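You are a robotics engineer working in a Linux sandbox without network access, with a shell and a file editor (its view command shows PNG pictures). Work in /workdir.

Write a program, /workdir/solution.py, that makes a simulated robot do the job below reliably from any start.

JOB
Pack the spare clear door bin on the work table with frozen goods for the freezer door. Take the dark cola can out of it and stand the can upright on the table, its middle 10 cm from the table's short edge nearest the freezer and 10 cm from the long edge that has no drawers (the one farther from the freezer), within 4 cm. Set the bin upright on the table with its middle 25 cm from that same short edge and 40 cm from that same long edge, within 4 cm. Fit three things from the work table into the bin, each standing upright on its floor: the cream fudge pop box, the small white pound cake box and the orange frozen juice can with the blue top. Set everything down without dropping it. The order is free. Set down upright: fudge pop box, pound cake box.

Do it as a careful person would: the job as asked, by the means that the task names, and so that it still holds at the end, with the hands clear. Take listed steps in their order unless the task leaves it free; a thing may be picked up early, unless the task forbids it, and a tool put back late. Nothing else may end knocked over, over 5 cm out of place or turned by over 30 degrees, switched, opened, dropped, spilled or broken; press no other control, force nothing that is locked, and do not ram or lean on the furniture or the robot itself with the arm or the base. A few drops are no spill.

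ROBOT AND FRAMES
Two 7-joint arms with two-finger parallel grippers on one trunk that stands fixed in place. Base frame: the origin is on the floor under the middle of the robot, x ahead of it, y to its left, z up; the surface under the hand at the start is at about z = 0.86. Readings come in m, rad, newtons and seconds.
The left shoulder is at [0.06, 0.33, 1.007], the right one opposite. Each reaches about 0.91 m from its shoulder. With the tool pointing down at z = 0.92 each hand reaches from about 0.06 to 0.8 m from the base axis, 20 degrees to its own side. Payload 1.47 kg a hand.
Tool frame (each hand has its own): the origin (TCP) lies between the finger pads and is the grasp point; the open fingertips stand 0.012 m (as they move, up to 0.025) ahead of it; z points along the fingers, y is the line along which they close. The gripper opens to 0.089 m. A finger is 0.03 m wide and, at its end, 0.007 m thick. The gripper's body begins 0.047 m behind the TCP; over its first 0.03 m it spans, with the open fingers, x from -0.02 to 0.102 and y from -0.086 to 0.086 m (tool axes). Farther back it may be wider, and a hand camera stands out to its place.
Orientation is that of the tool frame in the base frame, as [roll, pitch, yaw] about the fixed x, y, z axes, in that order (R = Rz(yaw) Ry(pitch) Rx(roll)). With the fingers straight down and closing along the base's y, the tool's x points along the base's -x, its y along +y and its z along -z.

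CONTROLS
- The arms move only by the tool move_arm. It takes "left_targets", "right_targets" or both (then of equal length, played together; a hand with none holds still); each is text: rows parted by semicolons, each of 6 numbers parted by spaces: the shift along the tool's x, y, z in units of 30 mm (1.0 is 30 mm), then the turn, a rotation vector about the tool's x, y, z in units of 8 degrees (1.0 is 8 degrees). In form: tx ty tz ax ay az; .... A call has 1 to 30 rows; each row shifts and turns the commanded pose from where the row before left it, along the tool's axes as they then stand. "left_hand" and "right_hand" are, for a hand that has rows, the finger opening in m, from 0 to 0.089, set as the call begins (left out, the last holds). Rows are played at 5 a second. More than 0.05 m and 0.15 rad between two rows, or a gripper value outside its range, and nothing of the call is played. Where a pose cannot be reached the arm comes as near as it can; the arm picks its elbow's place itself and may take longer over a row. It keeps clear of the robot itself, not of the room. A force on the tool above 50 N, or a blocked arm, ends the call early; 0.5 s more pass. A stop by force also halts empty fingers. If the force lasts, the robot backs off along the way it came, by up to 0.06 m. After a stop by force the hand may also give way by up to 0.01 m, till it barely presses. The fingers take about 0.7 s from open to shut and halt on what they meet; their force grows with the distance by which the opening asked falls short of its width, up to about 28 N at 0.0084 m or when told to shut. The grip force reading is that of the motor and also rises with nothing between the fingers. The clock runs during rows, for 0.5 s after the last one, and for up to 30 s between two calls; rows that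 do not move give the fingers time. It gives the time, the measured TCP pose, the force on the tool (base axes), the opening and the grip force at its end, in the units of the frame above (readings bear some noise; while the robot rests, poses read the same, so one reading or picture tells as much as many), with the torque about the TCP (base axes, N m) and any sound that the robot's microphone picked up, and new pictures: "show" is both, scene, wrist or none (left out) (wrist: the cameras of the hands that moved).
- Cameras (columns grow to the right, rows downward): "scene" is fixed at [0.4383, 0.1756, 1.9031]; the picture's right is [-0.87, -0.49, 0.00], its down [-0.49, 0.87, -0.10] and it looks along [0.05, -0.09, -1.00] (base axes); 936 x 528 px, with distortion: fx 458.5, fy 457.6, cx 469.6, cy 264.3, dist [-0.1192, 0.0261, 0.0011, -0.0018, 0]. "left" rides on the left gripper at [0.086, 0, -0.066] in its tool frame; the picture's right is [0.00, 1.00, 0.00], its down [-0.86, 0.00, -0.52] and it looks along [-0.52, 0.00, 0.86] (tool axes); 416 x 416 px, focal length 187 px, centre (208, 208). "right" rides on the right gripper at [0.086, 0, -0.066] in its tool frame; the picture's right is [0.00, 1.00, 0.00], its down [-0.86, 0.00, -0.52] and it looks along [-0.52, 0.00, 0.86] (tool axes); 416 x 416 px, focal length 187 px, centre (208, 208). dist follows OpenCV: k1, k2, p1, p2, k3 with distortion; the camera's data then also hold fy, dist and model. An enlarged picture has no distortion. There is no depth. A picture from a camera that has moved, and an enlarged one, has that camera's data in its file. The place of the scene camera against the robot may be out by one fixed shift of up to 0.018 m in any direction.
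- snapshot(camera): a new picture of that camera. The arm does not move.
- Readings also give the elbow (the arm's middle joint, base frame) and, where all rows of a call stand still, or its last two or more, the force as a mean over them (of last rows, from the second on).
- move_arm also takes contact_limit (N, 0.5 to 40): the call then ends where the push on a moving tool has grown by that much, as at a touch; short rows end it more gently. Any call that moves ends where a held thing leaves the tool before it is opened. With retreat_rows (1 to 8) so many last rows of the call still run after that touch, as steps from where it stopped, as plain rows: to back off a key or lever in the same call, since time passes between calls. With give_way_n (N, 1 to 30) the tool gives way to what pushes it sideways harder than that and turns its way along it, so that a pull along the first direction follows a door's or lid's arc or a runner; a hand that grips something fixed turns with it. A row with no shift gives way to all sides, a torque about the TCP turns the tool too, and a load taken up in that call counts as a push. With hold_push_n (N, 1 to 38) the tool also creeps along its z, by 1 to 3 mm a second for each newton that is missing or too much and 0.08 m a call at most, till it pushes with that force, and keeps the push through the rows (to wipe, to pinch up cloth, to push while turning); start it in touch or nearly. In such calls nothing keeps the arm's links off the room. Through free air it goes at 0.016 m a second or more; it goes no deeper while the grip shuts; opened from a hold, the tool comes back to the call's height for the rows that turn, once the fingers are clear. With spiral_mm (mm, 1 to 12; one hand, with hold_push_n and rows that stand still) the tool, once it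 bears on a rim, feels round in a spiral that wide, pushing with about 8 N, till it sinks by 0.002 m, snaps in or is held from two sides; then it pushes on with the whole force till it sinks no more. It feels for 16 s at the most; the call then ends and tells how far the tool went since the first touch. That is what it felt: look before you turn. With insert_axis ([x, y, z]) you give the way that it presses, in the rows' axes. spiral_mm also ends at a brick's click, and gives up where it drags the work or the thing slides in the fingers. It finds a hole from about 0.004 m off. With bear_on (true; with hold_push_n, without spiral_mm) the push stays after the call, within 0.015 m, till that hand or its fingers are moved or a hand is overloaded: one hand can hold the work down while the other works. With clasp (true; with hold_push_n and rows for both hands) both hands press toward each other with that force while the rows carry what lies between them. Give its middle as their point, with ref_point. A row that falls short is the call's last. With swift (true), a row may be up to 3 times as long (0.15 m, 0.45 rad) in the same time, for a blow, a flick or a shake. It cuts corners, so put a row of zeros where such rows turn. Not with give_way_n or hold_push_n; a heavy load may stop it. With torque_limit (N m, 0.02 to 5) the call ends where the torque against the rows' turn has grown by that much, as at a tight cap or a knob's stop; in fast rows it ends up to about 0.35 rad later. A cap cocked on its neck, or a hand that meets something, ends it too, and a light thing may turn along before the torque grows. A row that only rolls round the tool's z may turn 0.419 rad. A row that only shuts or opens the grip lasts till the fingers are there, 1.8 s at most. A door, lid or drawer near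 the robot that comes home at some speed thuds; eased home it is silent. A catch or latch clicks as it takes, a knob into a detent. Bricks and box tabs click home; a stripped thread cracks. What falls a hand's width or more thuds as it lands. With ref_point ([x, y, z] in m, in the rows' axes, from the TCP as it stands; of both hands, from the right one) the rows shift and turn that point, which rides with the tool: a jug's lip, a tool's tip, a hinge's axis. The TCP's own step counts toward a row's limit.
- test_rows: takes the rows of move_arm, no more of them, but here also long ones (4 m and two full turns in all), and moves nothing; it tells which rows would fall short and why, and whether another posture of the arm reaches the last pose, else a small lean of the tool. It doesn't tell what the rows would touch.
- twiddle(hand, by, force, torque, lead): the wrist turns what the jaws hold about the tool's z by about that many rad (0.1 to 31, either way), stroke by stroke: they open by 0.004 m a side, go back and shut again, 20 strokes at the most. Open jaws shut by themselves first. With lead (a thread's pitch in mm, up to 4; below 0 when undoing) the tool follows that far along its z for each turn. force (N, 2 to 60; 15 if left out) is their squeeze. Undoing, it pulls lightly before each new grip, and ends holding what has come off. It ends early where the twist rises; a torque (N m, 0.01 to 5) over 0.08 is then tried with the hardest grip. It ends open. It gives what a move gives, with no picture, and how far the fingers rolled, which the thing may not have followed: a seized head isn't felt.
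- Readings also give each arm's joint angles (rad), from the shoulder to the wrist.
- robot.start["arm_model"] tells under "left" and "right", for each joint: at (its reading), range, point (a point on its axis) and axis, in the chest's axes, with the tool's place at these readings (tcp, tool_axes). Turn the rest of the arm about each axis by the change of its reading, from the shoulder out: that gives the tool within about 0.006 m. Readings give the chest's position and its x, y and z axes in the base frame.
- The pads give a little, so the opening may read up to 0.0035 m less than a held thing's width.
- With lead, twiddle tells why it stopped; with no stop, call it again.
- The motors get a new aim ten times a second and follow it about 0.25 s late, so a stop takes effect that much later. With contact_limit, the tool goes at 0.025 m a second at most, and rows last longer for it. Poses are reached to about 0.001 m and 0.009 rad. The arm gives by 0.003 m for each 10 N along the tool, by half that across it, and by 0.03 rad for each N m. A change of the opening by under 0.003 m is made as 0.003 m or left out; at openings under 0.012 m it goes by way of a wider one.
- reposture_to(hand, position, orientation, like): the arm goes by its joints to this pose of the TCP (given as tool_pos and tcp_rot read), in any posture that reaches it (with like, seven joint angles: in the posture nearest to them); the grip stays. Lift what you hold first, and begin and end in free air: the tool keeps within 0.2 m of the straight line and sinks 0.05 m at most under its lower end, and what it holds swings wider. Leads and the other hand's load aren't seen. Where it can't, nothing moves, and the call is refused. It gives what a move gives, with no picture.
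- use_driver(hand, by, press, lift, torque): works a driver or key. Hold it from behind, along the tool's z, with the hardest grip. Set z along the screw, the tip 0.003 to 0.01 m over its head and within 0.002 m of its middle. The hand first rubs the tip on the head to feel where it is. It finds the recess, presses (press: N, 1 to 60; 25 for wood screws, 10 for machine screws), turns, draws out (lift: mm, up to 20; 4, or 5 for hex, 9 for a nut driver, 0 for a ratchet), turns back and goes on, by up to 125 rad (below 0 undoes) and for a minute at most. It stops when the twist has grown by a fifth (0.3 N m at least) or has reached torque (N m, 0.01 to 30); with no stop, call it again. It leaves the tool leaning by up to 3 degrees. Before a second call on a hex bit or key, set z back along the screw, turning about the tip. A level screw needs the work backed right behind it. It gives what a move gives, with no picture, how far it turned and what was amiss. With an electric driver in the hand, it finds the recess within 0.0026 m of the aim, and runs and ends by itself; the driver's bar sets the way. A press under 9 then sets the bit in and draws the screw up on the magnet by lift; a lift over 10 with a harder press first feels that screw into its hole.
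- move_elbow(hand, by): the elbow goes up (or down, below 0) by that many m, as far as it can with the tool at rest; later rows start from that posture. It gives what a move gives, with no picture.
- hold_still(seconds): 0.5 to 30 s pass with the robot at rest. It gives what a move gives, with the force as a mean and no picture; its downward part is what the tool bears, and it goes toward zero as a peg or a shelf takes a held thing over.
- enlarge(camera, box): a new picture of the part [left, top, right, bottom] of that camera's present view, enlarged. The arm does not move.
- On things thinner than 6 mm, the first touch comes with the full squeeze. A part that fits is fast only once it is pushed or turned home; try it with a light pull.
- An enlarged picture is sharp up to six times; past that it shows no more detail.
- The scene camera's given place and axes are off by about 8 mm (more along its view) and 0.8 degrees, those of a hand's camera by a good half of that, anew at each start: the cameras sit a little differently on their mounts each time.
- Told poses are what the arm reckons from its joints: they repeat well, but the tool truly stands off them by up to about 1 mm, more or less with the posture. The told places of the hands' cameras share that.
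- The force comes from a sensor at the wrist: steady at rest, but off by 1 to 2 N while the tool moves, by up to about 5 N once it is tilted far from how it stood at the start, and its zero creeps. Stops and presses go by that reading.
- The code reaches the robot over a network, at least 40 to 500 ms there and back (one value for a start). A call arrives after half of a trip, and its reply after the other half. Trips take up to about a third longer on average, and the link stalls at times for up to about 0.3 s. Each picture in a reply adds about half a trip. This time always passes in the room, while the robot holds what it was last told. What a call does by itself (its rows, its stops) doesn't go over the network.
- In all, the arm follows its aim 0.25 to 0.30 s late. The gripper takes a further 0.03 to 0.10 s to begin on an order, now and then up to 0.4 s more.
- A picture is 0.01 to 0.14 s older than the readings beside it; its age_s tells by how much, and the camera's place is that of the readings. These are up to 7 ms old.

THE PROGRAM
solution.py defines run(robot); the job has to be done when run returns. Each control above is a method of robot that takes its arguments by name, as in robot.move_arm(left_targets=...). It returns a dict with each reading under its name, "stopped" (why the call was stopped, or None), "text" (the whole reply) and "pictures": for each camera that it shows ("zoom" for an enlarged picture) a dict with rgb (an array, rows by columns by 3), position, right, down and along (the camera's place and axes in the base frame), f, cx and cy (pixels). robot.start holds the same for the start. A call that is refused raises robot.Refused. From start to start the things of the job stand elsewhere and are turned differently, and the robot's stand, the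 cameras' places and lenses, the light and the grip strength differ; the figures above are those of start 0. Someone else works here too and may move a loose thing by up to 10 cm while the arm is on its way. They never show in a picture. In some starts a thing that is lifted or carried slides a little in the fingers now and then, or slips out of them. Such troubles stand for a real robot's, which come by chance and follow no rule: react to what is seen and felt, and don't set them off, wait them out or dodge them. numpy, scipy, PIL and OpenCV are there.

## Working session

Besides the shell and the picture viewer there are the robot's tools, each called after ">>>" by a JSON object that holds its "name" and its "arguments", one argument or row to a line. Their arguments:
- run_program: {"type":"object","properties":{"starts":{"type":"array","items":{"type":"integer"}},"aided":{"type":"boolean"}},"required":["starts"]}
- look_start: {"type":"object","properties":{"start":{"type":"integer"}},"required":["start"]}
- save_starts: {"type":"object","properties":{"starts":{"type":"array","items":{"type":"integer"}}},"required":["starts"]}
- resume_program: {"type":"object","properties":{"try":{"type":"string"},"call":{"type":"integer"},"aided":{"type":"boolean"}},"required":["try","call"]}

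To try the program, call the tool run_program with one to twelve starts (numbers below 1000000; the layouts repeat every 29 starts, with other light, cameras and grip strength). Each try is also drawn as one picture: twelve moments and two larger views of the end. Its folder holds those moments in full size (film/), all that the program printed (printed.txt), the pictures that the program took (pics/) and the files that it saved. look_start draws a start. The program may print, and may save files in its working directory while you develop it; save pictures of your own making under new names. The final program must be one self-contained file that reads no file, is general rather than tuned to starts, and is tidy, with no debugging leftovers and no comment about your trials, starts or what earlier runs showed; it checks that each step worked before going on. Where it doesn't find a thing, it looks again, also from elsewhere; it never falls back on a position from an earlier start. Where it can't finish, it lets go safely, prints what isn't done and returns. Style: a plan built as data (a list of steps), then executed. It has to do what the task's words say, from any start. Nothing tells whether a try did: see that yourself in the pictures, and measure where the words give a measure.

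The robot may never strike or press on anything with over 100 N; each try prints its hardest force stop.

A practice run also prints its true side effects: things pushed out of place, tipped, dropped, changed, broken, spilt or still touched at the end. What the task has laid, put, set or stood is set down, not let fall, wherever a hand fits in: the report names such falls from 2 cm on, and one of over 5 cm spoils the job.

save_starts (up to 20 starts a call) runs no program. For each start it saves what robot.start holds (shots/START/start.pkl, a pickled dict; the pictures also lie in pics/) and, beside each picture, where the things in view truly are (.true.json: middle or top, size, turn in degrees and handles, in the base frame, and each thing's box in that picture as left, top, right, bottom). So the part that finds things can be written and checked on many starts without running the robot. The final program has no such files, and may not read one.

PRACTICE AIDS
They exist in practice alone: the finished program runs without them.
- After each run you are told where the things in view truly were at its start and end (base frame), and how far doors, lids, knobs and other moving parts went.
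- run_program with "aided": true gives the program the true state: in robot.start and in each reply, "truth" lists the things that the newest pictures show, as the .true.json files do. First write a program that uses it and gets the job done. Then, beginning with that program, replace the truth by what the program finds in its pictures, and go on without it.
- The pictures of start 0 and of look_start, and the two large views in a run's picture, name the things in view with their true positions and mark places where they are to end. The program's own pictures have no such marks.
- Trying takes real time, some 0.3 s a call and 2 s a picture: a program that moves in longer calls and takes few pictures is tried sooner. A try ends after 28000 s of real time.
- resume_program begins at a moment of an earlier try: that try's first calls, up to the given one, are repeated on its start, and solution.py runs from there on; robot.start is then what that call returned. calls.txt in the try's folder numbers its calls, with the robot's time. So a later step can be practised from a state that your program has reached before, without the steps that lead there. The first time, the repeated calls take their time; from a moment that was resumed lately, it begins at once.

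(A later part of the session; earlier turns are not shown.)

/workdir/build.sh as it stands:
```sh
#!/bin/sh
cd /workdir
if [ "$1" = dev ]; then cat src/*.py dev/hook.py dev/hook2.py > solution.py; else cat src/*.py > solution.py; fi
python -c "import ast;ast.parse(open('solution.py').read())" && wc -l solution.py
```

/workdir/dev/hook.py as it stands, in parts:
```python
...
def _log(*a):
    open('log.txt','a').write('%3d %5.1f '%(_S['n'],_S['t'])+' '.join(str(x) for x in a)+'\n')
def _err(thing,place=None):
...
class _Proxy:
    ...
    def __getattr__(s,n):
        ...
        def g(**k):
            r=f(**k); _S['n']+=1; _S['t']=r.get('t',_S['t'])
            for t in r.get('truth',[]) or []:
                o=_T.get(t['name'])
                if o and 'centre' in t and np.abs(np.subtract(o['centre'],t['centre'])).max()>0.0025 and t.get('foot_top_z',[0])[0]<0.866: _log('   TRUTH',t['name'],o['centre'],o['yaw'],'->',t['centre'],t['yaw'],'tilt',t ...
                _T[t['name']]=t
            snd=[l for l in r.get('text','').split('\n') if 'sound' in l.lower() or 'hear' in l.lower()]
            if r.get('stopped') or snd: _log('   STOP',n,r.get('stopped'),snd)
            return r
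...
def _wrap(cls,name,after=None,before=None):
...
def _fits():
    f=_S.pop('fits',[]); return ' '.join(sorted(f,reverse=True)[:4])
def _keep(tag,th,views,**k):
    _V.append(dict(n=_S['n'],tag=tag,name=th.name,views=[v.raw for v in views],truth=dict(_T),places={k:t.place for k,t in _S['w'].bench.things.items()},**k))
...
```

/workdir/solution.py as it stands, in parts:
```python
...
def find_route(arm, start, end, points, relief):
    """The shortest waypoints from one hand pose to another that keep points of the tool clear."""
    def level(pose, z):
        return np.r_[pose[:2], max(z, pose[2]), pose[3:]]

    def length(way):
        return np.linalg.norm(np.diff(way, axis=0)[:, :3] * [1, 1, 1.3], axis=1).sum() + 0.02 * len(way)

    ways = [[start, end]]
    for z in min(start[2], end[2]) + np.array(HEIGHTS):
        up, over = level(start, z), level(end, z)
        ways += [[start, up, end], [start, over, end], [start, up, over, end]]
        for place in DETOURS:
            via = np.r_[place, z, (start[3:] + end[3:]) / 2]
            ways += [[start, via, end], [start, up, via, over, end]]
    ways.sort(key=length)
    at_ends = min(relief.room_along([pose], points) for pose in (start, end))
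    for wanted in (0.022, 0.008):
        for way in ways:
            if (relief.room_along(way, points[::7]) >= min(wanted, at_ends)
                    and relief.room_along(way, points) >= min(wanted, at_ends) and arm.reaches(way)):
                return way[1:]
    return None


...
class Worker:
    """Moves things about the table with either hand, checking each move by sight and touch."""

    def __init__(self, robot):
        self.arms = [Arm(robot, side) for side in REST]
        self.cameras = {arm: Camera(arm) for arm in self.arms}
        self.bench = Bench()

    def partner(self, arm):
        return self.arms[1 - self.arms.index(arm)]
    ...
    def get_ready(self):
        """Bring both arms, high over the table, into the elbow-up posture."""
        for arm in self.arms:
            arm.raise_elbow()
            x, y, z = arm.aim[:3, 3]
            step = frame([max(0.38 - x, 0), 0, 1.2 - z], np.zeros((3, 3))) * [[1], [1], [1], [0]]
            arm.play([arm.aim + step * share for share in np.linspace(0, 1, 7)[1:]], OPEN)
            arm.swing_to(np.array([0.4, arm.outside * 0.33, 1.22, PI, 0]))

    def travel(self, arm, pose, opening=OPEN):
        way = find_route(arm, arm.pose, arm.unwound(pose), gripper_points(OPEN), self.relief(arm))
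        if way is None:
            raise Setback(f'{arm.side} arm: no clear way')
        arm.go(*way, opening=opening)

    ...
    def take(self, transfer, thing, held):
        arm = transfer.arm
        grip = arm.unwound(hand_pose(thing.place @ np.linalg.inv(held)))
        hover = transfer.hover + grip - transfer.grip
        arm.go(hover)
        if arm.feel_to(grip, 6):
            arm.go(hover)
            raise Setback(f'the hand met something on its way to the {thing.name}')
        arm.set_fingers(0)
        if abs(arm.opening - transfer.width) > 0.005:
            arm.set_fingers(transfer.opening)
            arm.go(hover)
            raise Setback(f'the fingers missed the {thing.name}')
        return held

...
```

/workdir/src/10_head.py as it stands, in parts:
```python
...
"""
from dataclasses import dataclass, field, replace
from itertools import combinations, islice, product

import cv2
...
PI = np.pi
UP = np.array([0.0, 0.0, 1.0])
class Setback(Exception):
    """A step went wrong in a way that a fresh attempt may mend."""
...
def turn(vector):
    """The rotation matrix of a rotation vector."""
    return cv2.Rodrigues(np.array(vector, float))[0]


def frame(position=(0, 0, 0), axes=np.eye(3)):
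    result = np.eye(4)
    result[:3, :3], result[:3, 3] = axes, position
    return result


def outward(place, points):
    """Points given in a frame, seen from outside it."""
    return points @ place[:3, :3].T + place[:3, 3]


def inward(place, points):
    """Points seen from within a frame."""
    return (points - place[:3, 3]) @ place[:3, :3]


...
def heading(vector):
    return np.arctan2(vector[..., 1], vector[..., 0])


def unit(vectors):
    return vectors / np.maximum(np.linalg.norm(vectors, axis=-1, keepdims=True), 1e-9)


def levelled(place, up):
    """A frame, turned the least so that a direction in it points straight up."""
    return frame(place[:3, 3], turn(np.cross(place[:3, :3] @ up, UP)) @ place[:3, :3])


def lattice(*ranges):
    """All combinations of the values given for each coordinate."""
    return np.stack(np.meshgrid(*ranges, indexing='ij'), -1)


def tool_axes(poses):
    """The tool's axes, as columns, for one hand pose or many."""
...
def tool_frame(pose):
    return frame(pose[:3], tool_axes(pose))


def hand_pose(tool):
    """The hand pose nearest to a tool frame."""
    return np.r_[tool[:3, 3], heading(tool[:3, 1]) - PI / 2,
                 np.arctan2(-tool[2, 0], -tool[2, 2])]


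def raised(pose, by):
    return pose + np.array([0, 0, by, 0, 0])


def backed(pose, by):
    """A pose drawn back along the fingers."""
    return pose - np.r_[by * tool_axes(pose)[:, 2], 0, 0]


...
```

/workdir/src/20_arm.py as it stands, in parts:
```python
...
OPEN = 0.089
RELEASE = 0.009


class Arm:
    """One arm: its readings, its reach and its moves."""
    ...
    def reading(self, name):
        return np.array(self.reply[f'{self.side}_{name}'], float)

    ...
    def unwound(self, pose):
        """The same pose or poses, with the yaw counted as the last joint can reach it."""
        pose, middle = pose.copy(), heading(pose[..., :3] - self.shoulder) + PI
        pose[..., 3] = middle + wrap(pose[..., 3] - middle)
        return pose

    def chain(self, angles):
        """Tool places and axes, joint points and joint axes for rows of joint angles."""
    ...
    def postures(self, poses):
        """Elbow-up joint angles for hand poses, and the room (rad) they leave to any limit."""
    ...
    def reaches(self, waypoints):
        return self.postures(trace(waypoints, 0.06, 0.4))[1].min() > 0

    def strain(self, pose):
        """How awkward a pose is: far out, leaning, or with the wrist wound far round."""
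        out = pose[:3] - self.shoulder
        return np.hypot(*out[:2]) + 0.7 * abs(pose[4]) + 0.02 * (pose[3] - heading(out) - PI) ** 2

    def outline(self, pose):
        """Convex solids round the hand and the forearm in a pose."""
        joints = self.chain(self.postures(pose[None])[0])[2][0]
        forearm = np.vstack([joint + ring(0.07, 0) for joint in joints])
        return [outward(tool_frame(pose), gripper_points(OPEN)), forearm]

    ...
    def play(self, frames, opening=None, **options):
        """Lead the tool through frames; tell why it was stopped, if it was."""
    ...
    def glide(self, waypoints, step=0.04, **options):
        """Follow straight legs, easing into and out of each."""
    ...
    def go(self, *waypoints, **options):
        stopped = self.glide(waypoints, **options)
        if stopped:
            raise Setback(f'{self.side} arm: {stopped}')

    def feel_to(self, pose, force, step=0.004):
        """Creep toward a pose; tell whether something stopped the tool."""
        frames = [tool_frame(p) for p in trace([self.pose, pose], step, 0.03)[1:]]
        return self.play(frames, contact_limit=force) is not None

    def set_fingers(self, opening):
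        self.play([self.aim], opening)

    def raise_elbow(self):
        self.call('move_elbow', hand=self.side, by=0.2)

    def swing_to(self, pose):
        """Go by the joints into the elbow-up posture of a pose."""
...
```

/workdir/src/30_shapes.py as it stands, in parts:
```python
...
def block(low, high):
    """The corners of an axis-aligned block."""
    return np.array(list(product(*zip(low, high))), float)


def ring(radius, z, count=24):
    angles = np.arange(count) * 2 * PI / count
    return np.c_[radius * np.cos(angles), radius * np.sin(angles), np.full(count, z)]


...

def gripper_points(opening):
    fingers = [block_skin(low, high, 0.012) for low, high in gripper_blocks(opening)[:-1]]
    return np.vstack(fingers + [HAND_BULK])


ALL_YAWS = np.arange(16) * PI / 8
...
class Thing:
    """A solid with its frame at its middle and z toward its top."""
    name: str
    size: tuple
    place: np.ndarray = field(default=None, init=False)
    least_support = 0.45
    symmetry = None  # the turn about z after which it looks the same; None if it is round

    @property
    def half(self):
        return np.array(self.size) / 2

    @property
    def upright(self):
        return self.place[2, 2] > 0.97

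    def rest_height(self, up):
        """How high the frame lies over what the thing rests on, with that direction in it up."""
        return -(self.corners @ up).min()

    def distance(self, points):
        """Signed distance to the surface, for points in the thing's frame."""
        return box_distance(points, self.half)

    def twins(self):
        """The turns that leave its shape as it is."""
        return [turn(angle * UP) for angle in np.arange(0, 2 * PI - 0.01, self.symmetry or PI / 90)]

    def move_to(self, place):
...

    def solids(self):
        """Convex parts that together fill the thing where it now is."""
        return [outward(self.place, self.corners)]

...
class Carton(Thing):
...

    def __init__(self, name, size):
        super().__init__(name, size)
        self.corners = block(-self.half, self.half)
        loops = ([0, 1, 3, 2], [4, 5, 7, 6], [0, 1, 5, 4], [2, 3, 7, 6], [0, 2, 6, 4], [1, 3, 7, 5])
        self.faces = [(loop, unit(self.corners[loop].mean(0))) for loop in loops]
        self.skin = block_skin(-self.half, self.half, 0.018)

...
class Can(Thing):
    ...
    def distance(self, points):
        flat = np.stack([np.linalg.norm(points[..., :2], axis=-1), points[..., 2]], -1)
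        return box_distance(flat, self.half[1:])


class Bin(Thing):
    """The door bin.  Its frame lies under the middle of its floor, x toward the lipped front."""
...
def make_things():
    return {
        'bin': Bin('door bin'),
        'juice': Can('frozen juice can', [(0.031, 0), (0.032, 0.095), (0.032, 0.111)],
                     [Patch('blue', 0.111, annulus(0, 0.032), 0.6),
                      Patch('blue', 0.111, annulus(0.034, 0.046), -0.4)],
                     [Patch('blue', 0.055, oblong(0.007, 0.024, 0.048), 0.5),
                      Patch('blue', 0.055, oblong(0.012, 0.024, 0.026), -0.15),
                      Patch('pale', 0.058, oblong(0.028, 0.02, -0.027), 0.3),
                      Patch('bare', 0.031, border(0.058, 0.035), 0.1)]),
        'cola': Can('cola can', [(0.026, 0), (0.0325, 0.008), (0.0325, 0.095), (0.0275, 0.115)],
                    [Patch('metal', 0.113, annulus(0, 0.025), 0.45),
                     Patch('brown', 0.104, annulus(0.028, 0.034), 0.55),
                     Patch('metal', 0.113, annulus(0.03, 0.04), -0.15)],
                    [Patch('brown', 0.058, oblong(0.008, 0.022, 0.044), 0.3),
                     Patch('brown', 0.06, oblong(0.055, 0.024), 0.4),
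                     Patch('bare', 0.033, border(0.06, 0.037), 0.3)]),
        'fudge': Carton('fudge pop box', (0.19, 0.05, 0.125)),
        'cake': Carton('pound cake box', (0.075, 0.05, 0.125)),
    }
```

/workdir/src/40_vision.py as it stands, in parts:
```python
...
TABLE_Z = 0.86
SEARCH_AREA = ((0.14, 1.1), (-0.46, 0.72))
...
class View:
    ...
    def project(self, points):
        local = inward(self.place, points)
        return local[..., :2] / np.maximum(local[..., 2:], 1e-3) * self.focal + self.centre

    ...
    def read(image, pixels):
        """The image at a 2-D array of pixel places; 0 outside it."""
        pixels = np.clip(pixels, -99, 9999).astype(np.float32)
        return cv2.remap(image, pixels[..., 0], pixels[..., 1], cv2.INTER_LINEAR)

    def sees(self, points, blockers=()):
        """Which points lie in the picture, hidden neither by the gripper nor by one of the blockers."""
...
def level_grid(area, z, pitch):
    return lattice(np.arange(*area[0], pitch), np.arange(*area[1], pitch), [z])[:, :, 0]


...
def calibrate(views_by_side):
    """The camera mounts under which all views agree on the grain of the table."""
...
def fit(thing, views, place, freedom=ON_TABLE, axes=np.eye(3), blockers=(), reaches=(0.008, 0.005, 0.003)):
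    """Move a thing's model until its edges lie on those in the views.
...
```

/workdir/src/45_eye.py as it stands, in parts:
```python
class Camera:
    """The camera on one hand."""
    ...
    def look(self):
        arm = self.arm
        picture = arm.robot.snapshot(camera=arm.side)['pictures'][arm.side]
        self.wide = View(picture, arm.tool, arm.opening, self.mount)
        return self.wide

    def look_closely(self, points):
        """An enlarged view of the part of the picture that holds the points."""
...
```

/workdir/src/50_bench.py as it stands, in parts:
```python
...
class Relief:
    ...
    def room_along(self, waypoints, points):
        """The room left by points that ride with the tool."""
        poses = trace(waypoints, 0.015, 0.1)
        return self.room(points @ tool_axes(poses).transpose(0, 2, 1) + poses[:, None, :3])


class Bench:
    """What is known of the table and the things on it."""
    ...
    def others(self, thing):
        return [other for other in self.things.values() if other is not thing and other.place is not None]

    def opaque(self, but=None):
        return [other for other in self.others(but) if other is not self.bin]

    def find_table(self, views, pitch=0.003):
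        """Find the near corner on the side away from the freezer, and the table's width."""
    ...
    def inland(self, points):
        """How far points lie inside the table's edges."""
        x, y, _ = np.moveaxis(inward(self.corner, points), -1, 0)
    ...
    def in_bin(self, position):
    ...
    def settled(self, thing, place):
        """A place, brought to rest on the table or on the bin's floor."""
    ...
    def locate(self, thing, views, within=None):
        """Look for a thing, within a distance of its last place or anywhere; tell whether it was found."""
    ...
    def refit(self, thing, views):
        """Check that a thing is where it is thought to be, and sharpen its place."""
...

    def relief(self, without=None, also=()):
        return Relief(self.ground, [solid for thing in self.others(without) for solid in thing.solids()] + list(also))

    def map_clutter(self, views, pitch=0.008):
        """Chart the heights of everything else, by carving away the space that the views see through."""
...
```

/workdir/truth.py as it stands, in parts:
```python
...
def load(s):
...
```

View /workdir/runs/015_start4/ends.png

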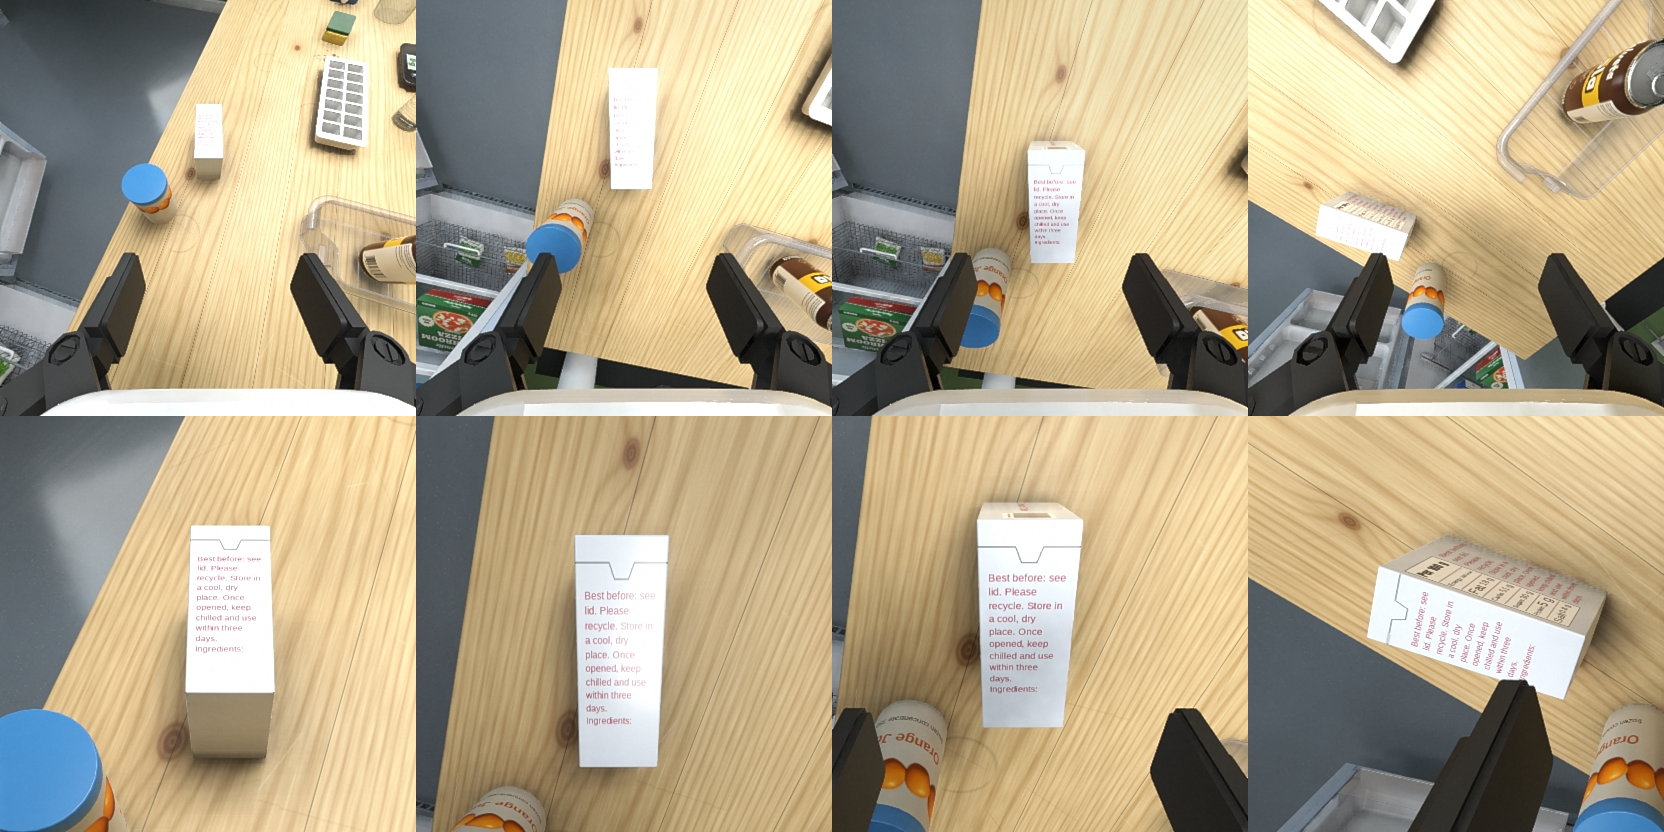

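```bash
cd /workdir && cat > src/60_plan.py <<'E'


# ------------------------------------------------------------------ planning

HEIGHTS = np.array([0.03, 0.06, 0.1, 0.13, 0.16, 0.2, 0.26])
DETOURS = lattice(np.arange(0.3, 0.71, 0.1), np.arange(-0.3, 0.51, 0.16)).reshape(-1, 2)


@dataclass
class Goal:
    """Where a thing is to rest: the point under it, its yaw if that matters, and which way up.

    It comes down off to one side by lead, and moves across at lead_height, so
    that it meets no rim on its way into a tight place.
    """
    foot: np.ndarray
    yaw: float = None
    up: np.ndarray = field(default_factory=UP.copy)
    lead: np.ndarray = field(default_factory=lambda: np.zeros(3))
    lead_height: float = 0.015
    most_tilt: float = 1.0

    def place(self, thing):
        return frame(self.foot + thing.rest_height(UP) * UP, turn((self.yaw or 0) * UP))

    def landings(self, thing, held):
        """The hand poses that put the thing here; held is the thing's frame in the tool's."""
        up = held[:3, :3] @ self.up
        poses = np.array([[0, 0, 0, 0, np.arctan2(-up[0], -up[2])]])
        yaws = ALL_YAWS
        if self.yaw is not None:
            yaws = self.yaw - heading(tool_axes(poses[0]) @ held[:3, 0]) + np.arange(0, 6.28, thing.symmetry)
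        poses = poses + np.outer(yaws, [0, 0, 0, 1, 0])
        poses[:, :3] = self.foot + thing.rest_height(self.up) * UP - tool_axes(poses) @ held[:3, 3]
        return poses

    def descent(self, landing, height):
        """The waypoints from a height down to a little above the landing."""
        aside = landing + np.r_[self.lead, 0, 0]
        return [raised(aside, height), raised(aside, self.lead_height),
                raised(landing, self.lead_height), raised(landing, 0.015)]


@dataclass(eq=False)
class Hold:
    """A way to hold a thing, and what it costs."""
    arm: Arm
    grip: np.ndarray
    hover: np.ndarray
    width: float
    held: np.ndarray
    cost: float = 0.0
    room: float = None

    @property
    def opening(self):
        return min(self.width + 0.036, OPEN)


@dataclass
class Transfer:
    """A hold, the goal that it serves, the hand's pose there and the waypoints to above that."""
    hold: Hold
    goal: Goal
    landing: np.ndarray
    way: list


def find_route(arm, start, end, points, relief):
    """The shortest waypoints from one hand pose to another that keep points of the tool clear, or None."""
    def level(pose, z):
        return np.r_[pose[:2], max(z, pose[2]), pose[3:]]

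    def length(way):
        return np.linalg.norm(np.diff(way, axis=0)[:, :3] * [1, 1, 1.3], axis=1).sum() + 0.02 * len(way)

    ways = [[start, end]]
    for z in min(start[2], end[2]) + HEIGHTS:
        up, over = level(start, z), level(end, z)
        ways += [[start, up, end], [start, over, end], [start, up, over, end]]
        for place in DETOURS:
            via = np.r_[place, z, (start[3:] + end[3:]) / 2]
            ways += [[start, via, end], [start, up, via, over, end]]
    ways.sort(key=length)
    at_ends = min(relief.room_along([pose], points) for pose in (start, end))
    for wanted in {at_ends, min(at_ends, 0.008)} - {0} and (at_ends, min(at_ends, 0.008)):
        for way in ways:
            if all(relief.room_along(way, some) >= wanted for some in (points[::7], points)) and arm.reaches(way):
                return way[1:]
    return None


def clear_above(arm, pose, points, relief):
    """The lowest pose above a given one that has the best room within the arm's reach, or None."""
    poses = np.array([raised(pose, height) for height in np.arange(0, 0.18, 0.0085)])
    rooms = np.array([relief.room_along([pose], points) for pose in poses])
    rooms *= np.cumprod(arm.postures(poses)[1] > 0)
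    return poses[rooms.argmax()] if rooms.max() >= 0.008 else None


def find_holds(thing, up, arms):
    """The holds within reach from which a thing can be put down with a given direction up."""
    grips = list(thing.grips(up))
    if not grips:
        return []
    top, holds = outward(thing.place, thing.corners)[:, 2].max(), []
    for arm in arms:
        poses = arm.unwound(np.array([pose for pose, _, _ in grips]))
        hovers = np.array([backed(pose, 0.06 * abs(pose[4])) for pose in poses])
        hovers[:, 2] = top + 0.05
        slacks = np.minimum(arm.postures(poses)[1], arm.postures(hovers)[1])
        holds += [Hold(arm, pose, hover, width, np.linalg.inv(tool_frame(pose)) @ thing.place,
                       cost + arm.strain(pose) + 0.8 * max(0.3 - slack, 0))
                  for pose, hover, slack, (_, width, cost) in zip(poses, hovers, slacks, grips) if slack > 0.03]
    return holds


def within_reach(options, batch=300):
    """Those of the options (cost, hold, goal, landing) that land within reach, also from a little above."""
    for first in range(0, len(options), batch):
        some = options[first:first + batch]
        landings = np.array([option[3] for option in some])
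        slacks = {arm: np.minimum(arm.postures(landings)[1], arm.postures(raised(landings, 0.08))[1])
                  for arm in {option[1].arm for option in some}}
        yield from (option for k, option in enumerate(some) if slacks[option[1].arm][k] > 0.03)


def find_transfer(thing, holds, goals, reliefs, patience=10):
    """The cheapest way found to bring a thing to one of the goals, or None.

    reliefs tells for each arm what it has to keep clear of, the thing itself left out.
    """
    options = [(hold.cost + hold.arm.strain(landing) + 0.05 * abs(landing[3] - hold.grip[3]) + 0.02 * rank,
                hold, goal, landing)
               for hold, (rank, goal) in product(holds, enumerate(goals))
               for landing in hold.arm.unwound(goal.landings(thing, hold.held)) if abs(landing[4]) <= goal.most_tilt]
    best, least = None, np.inf
    for cost, hold, goal, landing in within_reach(sorted(options, key=lambda option: option[0])):
        arm, relief = hold.arm, reliefs[hold.arm]
        if cost + 0.1 >= least or patience == 0:
            break
        if hold.room is None:
            hold.room = relief.room_along([hold.hover, hold.grip], gripper_points(hold.opening))
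        descent = goal.descent(landing, 0.1) + [landing]
        room = hold.room and relief.room_along(descent, gripper_points(hold.width + RELEASE))
        if not room or (cost := cost + 0.0011 / hold.room + 0.0011 / room) >= least:
            continue
        points = np.vstack([gripper_points(hold.width), outward(hold.held, thing.skin)])
        start, end = (clear_above(arm, pose, points, relief) for pose in (hold.grip, goal.descent(landing, 0)[0]))
        way = start is not None and end is not None and find_route(arm, start, end, points, relief)
        if way:
            best, least = Transfer(hold, goal, landing, [start] + way), cost
        else:
            patience -= 1
    return best
E
python - <<'E'
s=open('src/60_plan.py').read()
s=s.replace("""    at_ends = min(relief.room_along([pose], points) for pose in (start, end))
    for wanted in {at_ends, min(at_ends, 0.008)} - {0} and (at_ends, min(at_ends, 0.008)):
""","""    at_ends = max(0.002, min(relief.room_along([pose], points) for pose in (start, end)))
    for wanted in sorted({at_ends, min(at_ends, 0.008)}, reverse=True):
""")
open('src/60_plan.py','w').write(s)

s=open('src/30_shapes.py').read()
s=s.replace("def gripper_points(opening):","@lru_cache\ndef gripper_points(opening):")
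s=s.replace("""    size: tuple
    place:""","""    size: tuple
    soft: bool = False
    place:""")
s=s.replace("""    def __init__(self, name, size):
        super().__init__(name, size)
        self.corners = block(""","""    def __init__(self, name, size, soft=False):
        super().__init__(name, size, soft)
        self.corners = block(""")
s=s.replace("(0.075, 0.05, 0.125))","(0.075, 0.05, 0.125), soft=True)")
s=s.replace('''    def solids(self):
        return outward(self.place, self.pieces''','''    def distance(self, points):
        """Distance to the walls, as seen from above."""
        offset = self.offset(points[..., 0], points[..., 1])
        return np.maximum(0.003 - offset, offset - 0.022)

    def solids(self):
        return outward(self.place, self.pieces''')
open('src/30_shapes.py','w').write(s)

s=open('src/10_head.py').read()
s=s.replace("from dataclasses import dataclass, field, replace\n","from dataclasses import dataclass, field, replace\nfrom functools import lru_cache\n")
open('src/10_head.py','w').write(s)

s=open('src/40_vision.py').read()
s+='''

def print_on_end(carton, views, end):
    """How strongly the views show print on an end of a carton (above 0), or show it plain (below 0)."""
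    x, y, z = carton.half
    face = lattice(np.arange(0.006 - x, x - 0.006, 0.002), np.arange(0.006 - y, y - 0.006, 0.002), [end * z])
    face, evidence = outward(carton.place, face[:, :, 0]), 0
    for view in views:
        sight = view.position - face.mean((0, 1))
        facing = unit(sight) @ carton.place[:3, 2] * end
        if facing > 0.3 and view.sees(face.reshape(-1, 3)).all():
            shade = view.read(np.log(view.rgb.sum(2)), view.project(face))
            ink = np.percentile(ndimage.grey_closing(shade, 15) - shade, 96)
            evidence += np.clip(ink - 0.08, -0.08, 0.16) * facing / (sight @ sight)
    return evidence
'''
open('src/40_vision.py','w').write(s)

s=open('src/50_bench.py').read()
s=s.replace('''    def relief(self, without''','''    def tell_top(self, thing, views):
        """Make the frame of a lying carton point to its top, which bears print while its bottom is plain."""
        if isinstance(thing, Carton) and not thing.upright:
            if print_on_end(thing, views, 1) < print_on_end(thing, views, -1):
                thing.place = turned(thing.place, PI * UP)

    def gaps(self, thing, place):
        """For each other thing, how far it is from this one at a given place."""
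        points = outward(place, thing.skin)
        return {other: other.distance(inward(other.place, points)).min() for other in self.others(thing)}

    def relief(self, without''')
open('src/50_bench.py','w').write(s)

s=open('src/10_head.py').read()
s=s.replace('''def levelled(place, up):
    """A frame, turned the least so that a direction in it points straight up."""
    return frame(place[:3, 3], turn(np.cross(place[:3, :3] @ up, UP)) @ place[:3, :3])
''','''def turned(place, vector):
    """A frame, turned where it stands by a rotation vector."""
    return frame(place[:3, 3], turn(vector) @ place[:3, :3])


def levelled(place, up):
    """A frame, turned the least so that a direction in it points straight up."""
    for _ in range(3):
        place = turned(place, np.cross(place[:3, :3] @ up, UP))
    return place
''')
open('src/10_head.py','w').write(s)

s=open('src/20_arm.py').read()
s=s.replace('''    def raise_elbow(self):''','''    def squeeze(self, width, soft):
        """Shut the fingers on a thing; on a soft one only until they press with the least force that holds it."""
        if not soft:
            self.set_fingers(0)
            return
        for dent in np.arange(0.007, 0.02, 0.0031):
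            self.set_fingers(width - dent)
            first = self.reading('grip_force')
            self.set_fingers(None)
            if (first + self.reading('grip_force')) / 2 > GENTLE_FORCE:
                break

    def holds(self, width, soft):
        least = max(width - (0.02 if soft else 0.006), 0.0012)
        return least < self.opening < width + 0.005 and self.reading('grip_force') > 1.5

    def raise_elbow(self):''').replace("RELEASE = 0.009","RELEASE = 0.009\nGENTLE_FORCE = 4.1")
open('src/20_arm.py','w').write(s)
E
cat > src/70_work.py <<'E'


# ------------------------------------------------------------------- working

SURVEY = {'left': np.array([(0.48, 0.22, 1.22, 1.5 * PI, -0.25), (0.58, 0.30, 1.22, PI, -0.6),
                            (0.36, 0.33, 1.22, PI, -0.45), (0.46, 0.42, 1.22, 0.5 * PI, -0.25)]),
          'right': np.array([(0.42, -0.06, 1.20, 0.5 * PI, -0.2), (0.55, -0.10, 1.24, PI, -0.6),
                             (0.36, -0.12, 1.22, PI, -0.45), (0.44, -0.22, 1.22, 1.5 * PI, -0.25)])}
# Out of the other arm's way, with the camera on the middle of the table.
REST = {'left': np.array([0.44, 0.52, 1.22, 1.5 * PI, 0.25]), 'right': np.array([0.44, -0.32, 1.22, 0.5 * PI, 0.25])}
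IN_FINGERS = np.array([0.008, 0.0005, 0.008, 0.005, 0.08, 0.005])


class NoWay(Setback):
    """No hand can move a thing as it now lies."""


class Worker:
    """Moves things about the table with either hand, checking each move by sight and touch."""

    def __init__(self, robot):
        self.arms = [Arm(robot, side) for side in REST]
        self.cameras = {arm: Camera(arm) for arm in self.arms}
        self.bench = Bench()
        self.reserved = []

    def partner(self, arm):
        return self.arms[1 - self.arms.index(arm)]

    def relief(self, arm, without=None):
        """What an arm has to keep clear of, with the other one at rest."""
        partner = self.partner(arm)
        return self.bench.relief(without, [solid + UP for solid in partner.outline(REST[partner.side])])

    # ---- moving with empty hands

    def get_ready(self):
        """Bring both arms, high over the table, into the elbow-up posture."""
        for arm in self.arms:
            arm.raise_elbow()
            start = arm.aim[:3, 3]
            ends = np.linspace(start, [max(start[0], 0.38), start[1], 1.2], 7)[1:]
            arm.play([frame(end, arm.aim[:3, :3]) for end in ends], OPEN)
            arm.swing_to(np.array([0.4, arm.outside * 0.33, 1.22, PI, 0]))

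    def travel(self, arm, pose, opening=OPEN):
        way = find_route(arm, arm.pose, arm.unwound(pose), gripper_points(OPEN), self.relief(arm))
        if way is None:
            raise Setback(f'{arm.side} arm: no clear way')
        arm.go(*way, opening=opening)

    def rest(self, arm):
        if np.abs(arm.pose - REST[arm.side]).max() > 0.02:
            self.travel(arm, REST[arm.side])

    def withdraw(self, arm):
        """Draw the opened fingers up, out from among the things, and open them wide."""
        tops = [outward(thing.place, thing.corners)[:, 2].max() for thing in self.bench.others(None)]
        pose = arm.pose
        for lean in (0, 0.3, 0.7):
            end = backed(pose, lean * 0.1)
            end[2] = max(pose[2], max(tops) + 0.05)
            if arm.reaches([pose, end]):
                break
        arm.glide([end], step=0.02)
        arm.set_fingers(OPEN)

    # ---- seeing

    def survey(self):
        """Views from all over the table, for each hand's camera."""
        views = {arm: [] for arm in self.arms}
        for arm in self.arms:
            if self.bench.ground is not None:
                self.rest(self.partner(arm))
                self.travel(arm, SURVEY[arm.side][0])
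            for pose in (*SURVEY[arm.side], REST[arm.side]):
                arm.go(pose)
                views[arm].append(self.cameras[arm].look())
        return views

    def take_stock(self):
        """Look the table over and find everything; the first time, also calibrate the cameras."""
        views = self.survey()
        if self.bench.corner is None:
            for arm, mount in calibrate(views).items():
                self.cameras[arm].mount = mount
        views = sum(views.values(), [])
        self.bench.find_table(views)
        for thing in self.bench.things.values():
            if self.bench.locate(thing, views):
                self.bench.tell_top(thing, views)
            else:
                thing.place = None
        self.bench.map_clutter(views)

    def find_again(self, thing, views):
        """Find a thing near its last place; if it is not there, or has fallen over, take stock."""
        up = thing.place[2, :3]
        if not self.bench.locate(thing, views, within=0.14) or thing.place[2, :3] @ up < 0.9:
            self.take_stock()
            raise Setback(f'the {thing.name} was not as expected')

    def look_twice(self, arm, points):
        """Views of some points from the working hand and, enlarged, from the resting one."""
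        return [self.cameras[arm].look(), self.cameras[self.partner(arm)].look_closely(points)]

    def check_bin(self, arm, views):
        bin_ = self.bench.bin
        if not self.bench.refit(bin_, views):
            return self.bench.locate(bin_, [views[0], self.cameras[self.partner(arm)].look()], within=0.14)
        return True

    def look_at_load(self, thing, hold, into_bin):
        """See how the thing now sits in the fingers and, if it is bound for the bin, where that stands."""
        arm, bin_ = hold.arm, self.bench.bin
        tool, blockers = arm.tool, self.bench.opaque(thing)
        points = [outward(tool @ hold.held, thing.corners)] + [outward(bin_.place, bin_.corners)] * into_bin
        views, best = self.look_twice(arm, np.vstack(points)), 0
        for swing, sag in product((0, 0.15, -0.15, 0.35, -0.35, 0.6, -0.6), (0, 0.012)):
            start = frame(-sag * UP) @ tool @ frame(axes=turn([0, swing, 0])) @ hold.held
            place, support, _ = fit(thing, views, start, IN_FINGERS, tool[:3, :3], blockers)
            if support > best + 0.02:
                best, thing.place = support, place
            if best > 1.35 * thing.least_support:
                break
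        hold.held = np.linalg.inv(tool) @ thing.place
        if into_bin and not self.check_bin(arm, views):
            raise Setback(f'the {bin_.name} was not as expected')

    # ---- choosing

    def free_spots(self, thing):
        """Places on the table where a thing can wait, handy to the arm that is nearer to the bin."""
        bin_at, now_at = self.bench.bin.place[:3, 3], thing.place[:3, 3]
        shoulder = min((arm.shoulder for arm in self.arms), key=lambda at: np.linalg.norm(at - bin_at))
        relief, radius = self.bench.relief(thing, self.reserved), np.linalg.norm(thing.half)
        spots = level_grid(SEARCH_AREA, TABLE_Z, 0.03).reshape(-1, 3)
        spots = spots[self.bench.inland(spots) > radius]
        awkward = np.maximum(abs(np.linalg.norm((spots - shoulder)[:, :2], axis=1) - 0.4) - 0.07, 0)
        spots = spots[(np.linalg.norm(spots - now_at, axis=1) + 4 * awkward).argsort()]
        disc = np.vstack([ring(share * radius, 0.025) for share in (0.3, 0.6, 1)])
        return list(islice((spot for spot in spots if relief.room(spot + disc) >= 0.022), 0, 60, 4))

    def choose(self, thing, goals, hold=None):
        """A transfer to one of the goals or else to a free spot, with the hold given or a new one."""
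        arms = [hold.arm] if hold else self.arms
        reliefs = {arm: self.relief(arm, thing) for arm in arms}
        for up in (UP, thing.resting_side):
            holds = [hold] if hold else find_holds(thing, up, arms)
            waits = ([Goal(spot, up=up)] for spot in self.free_spots(thing))
            for options in chain([goals] if up is UP else [], waits):
                transfer = find_transfer(thing, holds, options, reliefs)
                if transfer:
                    return transfer
        raise NoWay(f'no way was found to move the {thing.name}')

    # ---- handling

    def bring(self, thing, goals):
        """Move a thing to a goal, or else to a free spot from which that is easier.

        goals() gives the goals as things then stand, and may give none.
        """
        hold = self.approach(thing, goals)
        try:
            self.take(thing, hold)
            self.deliver(thing, hold, goals)
        finally:
            self.let_go(thing, hold)

    def approach(self, thing, goals):
        """Bring a hand over the thing and see it from there; return the hold that it is to take."""
        for _ in range(4):
            hold, planned = self.choose(thing, goals()).hold, thing.place
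            arm = hold.arm
            self.rest(self.partner(arm))
            self.travel(arm, hold.hover, hold.opening)
            self.find_again(thing, [self.cameras[arm].look()])
            if np.abs(outward(thing.place, thing.corners) - outward(planned, thing.corners)).max() < 0.007:
                grip = arm.unwound(hand_pose(thing.place @ np.linalg.inv(hold.held)))
                return replace(hold, grip=grip, hover=hold.hover + grip - hold.grip, room=1.0)
        raise Setback(f'the {thing.name} does not stay in place')

    def take(self, thing, hold):
        arm = hold.arm
        arm.go(hold.hover)
        if arm.feel_to(hold.grip, 5):
            raise Setback(f'the hand met something on its way to the {thing.name}')
        arm.squeeze(hold.width, thing.soft)
        if not arm.holds(hold.width, thing.soft):
            raise Setback(f'the fingers missed the {thing.name}')

    def deliver(self, thing, hold, goals, tries=6):
        """Carry the held thing over a goal, look, and lower it until it stands."""
        arm, seen = hold.arm, False
        for attempt in range(tries):
            wanted = goals() if attempt < tries - 2 else []
            hold.grip = arm.pose
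            transfer = self.choose(thing, wanted, hold)
            into_bin = self.bench.in_bin(transfer.goal.foot) and thing is not self.bench.bin
            if seen and np.abs((transfer.way[-1] - arm.pose) * [1, 1, 0.3, 0.1, 0.1]).max() < 0.012:
                if self.lower(thing, transfer):
                    return
            else:
                arm.go(transfer.way[0], step=0.015)
                arm.go(*transfer.way[1:], step=0.025)
            if not arm.holds(hold.width, thing.soft):
                raise Setback(f'the {thing.name} slipped out of the fingers')
            self.look_at_load(thing, hold, into_bin)
            seen = True
        raise Setback(f'the {thing.name} could not be set down')

    def lower(self, thing, transfer):
        """Feel the way down until the thing stands; if something is in the way, go back up."""
        arm, landing = transfer.hold.arm, transfer.landing
        above, *descent = transfer.goal.descent(landing, max(arm.pose[2], transfer.way[-1][2]) - landing[2])
        arm.go(above, step=0.015)
        free = not any(arm.feel_to(waypoint, 3) for waypoint in descent)
        if free and arm.feel_to(raised(landing, -0.012), 2, step=0.002):
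            return True
        if arm.holds(transfer.hold.width, thing.soft):
            arm.go(raised(arm.pose, above[2] - arm.pose[2]), step=0.02)
        return False

    def let_go(self, thing, hold):
        """Open the hand, with the thing borne by what is under it; withdraw and see how things stand."""
        arm, bench = hold.arm, self.bench
        place = arm.tool @ hold.held
        gripping = arm.holds(hold.width, thing.soft)
        height = outward(place, thing.corners)[:, 2].min() - TABLE_Z
        if gripping and height > 0.02:
            arm.feel_to(raised(arm.pose, -height - 0.01), 2)
        if gripping or height > 0.02:
            thing.place = bench.settled(thing, levelled(arm.tool @ hold.held, thing.side_up(place)))
        arm.set_fingers(max(arm.opening, hold.width + RELEASE + 0.01 * (thing is bench.bin)))
        self.withdraw(arm)
        views = self.look_twice(arm, np.vstack([outward(one.place, one.corners) for one in (thing, bench.bin)]))
        if not (gripping and bench.refit(thing, views)):
            self.find_again(thing, [views[0], self.cameras[self.partner(arm)].look()])
        if thing is not bench.bin and bench.in_bin(thing.place[:3, 3]):
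            for other in bench.others(thing):
                if bench.in_bin(other.place[:3, 3]):
                    bench.refit(other, views)
E
python - <<'E'
s=open('/workdir/src/30_shapes.py').read()
s=s.replace('''    def rest_height(self, up):
        """How high''','''    @property
    def resting_side(self):
        return self.side_up(self.place)

    def side_up(self, place):
        """The direction in its frame that will point up when it has settled from a given place."""
        up = place[2, :3]
        if self.symmetry is None and abs(up[2]) < 0.7:
            return unit(up * [1, 1, 0])
        return np.sign(up) * (abs(up) == abs(up).max())

    def rest_height(self, up):
        """How high''',1)
open('/workdir/src/30_shapes.py','w').write(s)
s=open('/workdir/src/10_head.py').read()
s=s.replace("import combinations, islice","import chain, combinations, islice")
open('/workdir/src/10_head.py','w').write(s)
E
cat > src/80_job.py <<'E'


# ----------------------------------------------------------------------- job

@dataclass
class OnTable:
    """Stand a thing at given distances from the table's near short edge and from its drawerless long edge."""
    key: str
    distances: tuple
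    gap = 0.008

    def goals(self, bench):
        thing, yaw = bench.things[self.key], None
        if thing.symmetry:
            yaw = heading(bench.corner[:3, 0]) + PI * (thing.place[:3, 0] @ bench.corner[:3, 0] < 0)
        return [Goal(outward(bench.corner, np.array([*self.distances, 0])), yaw)]

    def done(self, bench, slack):
        thing = bench.things[self.key]
        return thing.upright and np.linalg.norm((thing.place[:3, 3] - self.goals(bench)[0].foot)[:2]) < 0.02


@dataclass
class InBin:
    """Stand a thing on the bin's floor, its long side along the bin.

    spot and play are given toward the bin's front and along it.
    """
    key: str
    spot: tuple
    play: tuple
    lead: float
    lead_height: float = 0.015
    shifts: tuple = (0,)
    gap = 0.0

    def goals(self, bench):
        place = bench.bin.place
        yaw = heading(place[:3, 1]) if bench.things[self.key].symmetry else None
        return [Goal(outward(place, np.array([self.spot[0], self.spot[1] + shift, Bin.FLOOR])), yaw,
                     lead=self.lead * place[:3, 0], lead_height=self.lead_height, most_tilt=0.45)
                for shift in self.shifts]

    def done(self, bench, slack):
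        thing = bench.things[self.key]
        off = np.abs(inward(bench.bin.place, thing.place[:3, 3])[:2] - self.spot)
        return thing.upright and bench.in_bin(thing.place[:3, 3]) and (slack or (off < self.play).all())


# The can and the cake go along the back wall, with room for a finger between them; the long box fills the front.
PLAN = [OnTable('cola', (0.10, 0.10)),
        OnTable('bin', (0.25, 0.40)),
        InBin('juice', spot=(-0.0315, 0.058), play=(0.004, 0.008), lead=0.016),
        InBin('cake', spot=(-0.034, -0.054), play=(0.007, 0.008), lead=0.012),
        InBin('fudge', spot=(0.030, 0.004), play=(0.03, 0.04), lead=0.005, lead_height=0.085,
              shifts=(0, 0.004, -0.004, 0.008, -0.008))]


def steps_left(bench):
    def done(step, slack):
        return all(thing.place is not None for thing in (bench.things[step.key], bench.bin)) and step.done(bench, slack)
    return [step for step in PLAN if not done(step, done(PLAN[-1], True))]


def carry_out(step, worker):
    """Make one move toward a step: clear its goal, or move its thing, or else make room beside that."""
    bench = worker.bench
    thing = bench.things[step.key]
    if thing.place is None or bench.bin.place is None:
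        worker.take_stock()
        return
    worker.reserved = [outward(each.goals(bench)[0].place(other), other.corners) for each in PLAN
                       for other in [bench.things[each.key]] if other.place is not None]
    for other, gap in bench.gaps(thing, step.goals(bench)[0].place(thing)).items():
        if gap < step.gap and other is not bench.bin:
            worker.bring(other, list)
            return
    try:
        worker.bring(thing, lambda: step.goals(bench))
    except NoWay:
        gaps = {other: gap for other, gap in bench.gaps(thing, thing.place).items()
                if gap < 0.08 and not bench.in_bin(other.place[:3, 3])}
        if not gaps:
            raise
        worker.bring(min(gaps, key=gaps.get), list)


def run(robot):
    worker = Worker(robot)
    worker.get_ready()
    worker.take_stock()
    for _ in range(14):
        left = steps_left(worker.bench)
        if not left:
            break
        try:
            carry_out(left[0], worker)
        except Setback as setback:
            print(setback)
    for arm in worker.arms:
        worker.rest(arm)
E
cat > dev/hook2.py <<'E'
_wrap(Bench,'locate',lambda s,r,th,v,**k:_log('locate',th.name,r,_err(th),_fits(),'%.1fs'%_S['dt']),lambda s,th,v,**k:_keep('locate',th,v,kw=k))
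_wrap(Bench,'refit',lambda s,r,th,v:_log('refit',th.name,r,_err(th),_fits()),lambda s,th,v:_keep('refit',th,v))
_wrap(Bench,'tell_top',lambda s,r,th,v:isinstance(th,Carton) and not th.upright and _log('top',th.name,th.place[:3,2],print_on_end(th,v,1),print_on_end(th,v,-1)))
_wrap(Worker,'choose',lambda s,r,th,g,hold=None:_log('plan' if hold else 'PLAN',th.name,r.hold.arm.side,np.round(r.hold.grip,3).tolist(),'w',r.hold.width,'to',np.round(r.landing,3).tolist(),'GOAL' if any(r.goal is x for x in g) else 'spot','%.1fs'%_S['dt']))
_lt=Worker.look_twice
def _lt2(s,*a): _S['v']=_lt(s,*a); return _S['v']
Worker.look_twice=_lt2
def _load(s,r,th,hold,into):
    _keep('load',th,_S['v'],held=_S['held'],tool=hold.arm.tool)
    _log('load',th.name,'slid',(hold.held-_S['held'])[:3,3]*1000,'%.0f deg'%np.degrees(Rotation.from_matrix(hold.held[:3,:3]@_S['held'][:3,:3].T).as_rotvec()[1]),_err(th),_S.pop('lf',''),_fits(),'w %.4f %.1fN'%(hold.arm.opening,hold.arm.reading('grip_force')))
_wrap(Worker,'look_at_load',_load,lambda s,th,hold,into:_S.update(held=hold.held))
_wrap(Arm,'feel_to',lambda s,r,p,*a,**k:r and _log('   touch',(s.tool[:3,3]-p[:3])*1000,s.reading('ft_force')))
_wrap(Arm,'squeeze',lambda s,r,w,soft:soft and _log('   squeezed',s.opening,s.reading('grip_force')))
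for _n in ('bring','take','deliver','travel','let_go','take_stock'): _wrap(Worker,_n)
E
python - <<'E'
s=open('/workdir/dev/hook.py').read()
s=s.replace("if r.get('stopped') or snd: _log('   STOP',n,r.get('stopped'),snd)","if (r.get('stopped') and 'as much as was asked' not in r['stopped']) or snd: _log('   STOP',n,(r.get('stopped') or '')[:90],snd)")
s=s.replace("if o and 'centre' in t and np.abs(np.subtract(o['centre'],t['centre'])).max()>0.0025 and t.get('foot_top_z',[0])[0]<0.866:","if o and 'centre' in t and np.abs(np.subtract(o['centre'],t['centre'])[:2]).max()>0.004 and t.get('foot_top_z',[0])[0]<0.865:")
open('/workdir/dev/hook.py','w').write(s)
E
cat > /tmp/p.py <<'E'
exec(open('/workdir/dev/load.py').read())
from truth import load
class R: pass
def bring(self,th,goals):
    t=time.time(); g=goals(); tr=self.choose(th,g); th.place=tool_frame(tr.landing)@tr.hold.held
    print('  ',th.name[:6],tr.hold.arm.side,np.round(tr.hold.grip,2).tolist(),tr.hold.width,'->',np.round(tr.landing,2).tolist(),len(tr.way),'G' if any(tr.goal is x for x in g) else 's','%.1f'%(time.time()-t))
Worker.bring=bring
for n in sys.argv[1:]:
    f=glob.glob('runs/*start%s/survey.pkl'%n)[0]
    V,T,m=survey(f); r=R(); r.start=load(int(n))[0]
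    w=Worker(r); b=w.bench
    b.corner,b.width,P=pickle.load(open(f+'.pl','rb'))
    for k in P: b.things[k].place=P[k]; b.tell_top(b.things[k],V)
    c=b.things['cake']; b.map_clutter(V); print(f,print_on_end(c,V,1),print_on_end(c,V,-1),c.place[:3,2])
    for _ in range(10):
        l=steps_left(b)
        if not l: break
        carry_out(l[0],w)
E
python /tmp/p.py 4 6 5; ./build.sh dev
```

```text
runs/010_start4/survey.pkl 0.16391980474886272 0 [-1.  -0.3  0. ]
   cola c right [0.56, 0.03, 0.95, 3.14, 0.0] 0.065 -> [0.3, -0.2, 0.95, 3.14, 0.0] 4 G 0.7
   door b left [0.5, 0.03, 0.94, 1.57, 0.0] 0.0025 -> [0.39, 0.1, 0.94, 1.57, 0.0] 2 G 0.1
   frozen left [0.55, 0.43, 0.94, 3.14, 0.0] 0.064 -> [0.42, 0.16, 0.95, 3.14, 0.0] 3 G 0.6
   pound  left [0.67, 0.37, 0.93, 3.43, -0.65] 0.05 -> [0.54, 0.38, 0.95, 4.32, 0.92] 3 s 0.2
   pound  left [0.53, 0.35, 0.96, 2.75, 0.0] 0.075 -> [0.42, 0.05, 0.96, 3.14, -0.0] 4 G 0.2
   fudge  right [0.61, -0.19, 0.96, 3.61, 0.0] 0.05 -> [0.48, 0.1, 0.96, 4.71, -0.0] 3 G 0.2
runs/010_start6/survey.pkl 2.7616150885992936 0 [0. 0. 1.]
   cola c right [0.56, 0.03, 0.95, 3.53, 0.0] 0.065 -> [0.3, -0.2, 0.95, 3.53, 0.0] 4 G 0.7
   door b left [0.49, 0.03, 0.94, 1.57, 0.0] 0.0025 -> [0.39, 0.1, 0.94, 1.57, 0.0] 2 G 0.1
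   pound  left [0.68, 0.34, 0.96, 3.48, 0.0] 0.05 -> [0.5, 0.41, 0.96, 3.53, 0.0] 3 s 0.2
   frozen left [0.63, 0.28, 0.91, 1.9, 0.65] 0.064 -> [0.37, 0.34, 0.93, 1.96, -0.92] 3 s 0.2
   frozen left [0.38, 0.32, 0.94, 3.14, 0.0] 0.064 -> [0.42, 0.16, 0.95, 3.14, -0.0] 3 G 0.5
   pound  left [0.5, 0.41, 0.96, 1.96, 0.0] 0.075 -> [0.42, 0.05, 0.96, 3.14, 0.0] 3 G 0.2
   fudge  right [0.53, -0.24, 0.96, 2.97, 0.0] 0.05 -> [0.48, 0.11, 0.96, 4.71, 0.0] 3 G 0.2
runs/010_start5/survey.pkl 0.597125018288478 0 [0. 0. 1.]
   cola c left [0.65, 0.15, 0.95, 2.75, 0.0] 0.065 -> [0.35, -0.15, 0.95, 2.75, 0.0] 4 G 0.7
   door b left [0.58, 0.15, 0.94, 1.57, 0.0] 0.0025 -> [0.44, 0.15, 0.94, 1.57, 0.0] 2 G 0.1
   frozen left [0.72, 0.44, 0.94, 3.14, -0.2] 0.064 -> [0.47, 0.21, 0.95, 3.14, -0.2] 3 G 0.6
   pound  left [0.87, 0.46, 0.96, 2.45, -0.95] 0.075 -> [0.5, 0.47, 0.96, 2.75, -0.95] 2 s 0.2
   pound  left [0.5, 0.47, 0.96, 2.75, 0.0] 0.075 -> [0.47, 0.1, 0.96, 3.14, 0.0] 3 G 0.2
   fudge  right [0.62, -0.14, 0.96, 5.55, -0.2] 0.05 -> [0.53, 0.16, 0.96, 4.71, -0.2] 3 G 0.3
1650 solution.py
```

```bash
cd /workdir && python - <<'E'
s=open('src/40_vision.py').read()
s=s.replace("def print_on_end(carton, views, end):","def print_on_end(carton, views, end, blockers):").replace("view.sees(face.reshape(-1, 3)).all()","view.sees(face.reshape(-1, 3), blockers).all()")
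open('src/40_vision.py','w').write(s)
s=open('src/50_bench.py').read()
s=s.replace("""            if print_on_end(thing, views, 1) < print_on_end(thing, views, -1):
""","""            top, bottom = (print_on_end(thing, views, end, self.opaque(thing)) for end in (1, -1))
            if top < bottom:
""")
open('src/50_bench.py','w').write(s)
E
sed -i 's/print_on_end(th,v,1),print_on_end(th,v,-1)/print_on_end(th,v,1,s.opaque(th)),print_on_end(th,v,-1,s.opaque(th))/' dev/hook2.py
sed -i 's/print_on_end(c,V,1),print_on_end(c,V,-1)/print_on_end(c,V,1,b.opaque(c)),print_on_end(c,V,-1,b.opaque(c))/' /tmp/p.py
python /tmp/p.py 4 | grep -v -e cola -e door -e fudge; ./build.sh dev
```

```text
runs/010_start4/survey.pkl 0.16391980474886272 0 [-1.  -0.3  0. ]
   frozen left [0.55, 0.43, 0.94, 3.14, 0.0] 0.064 -> [0.42, 0.16, 0.95, 3.14, 0.0] 3 G 0.6
   pound  left [0.67, 0.37, 0.93, 3.43, -0.65] 0.05 -> [0.54, 0.38, 0.95, 4.32, 0.92] 3 s 0.2
   pound  left [0.53, 0.35, 0.96, 2.75, 0.0] 0.075 -> [0.42, 0.05, 0.96, 3.14, -0.0] 4 G 0.2
1651 solution.py
```

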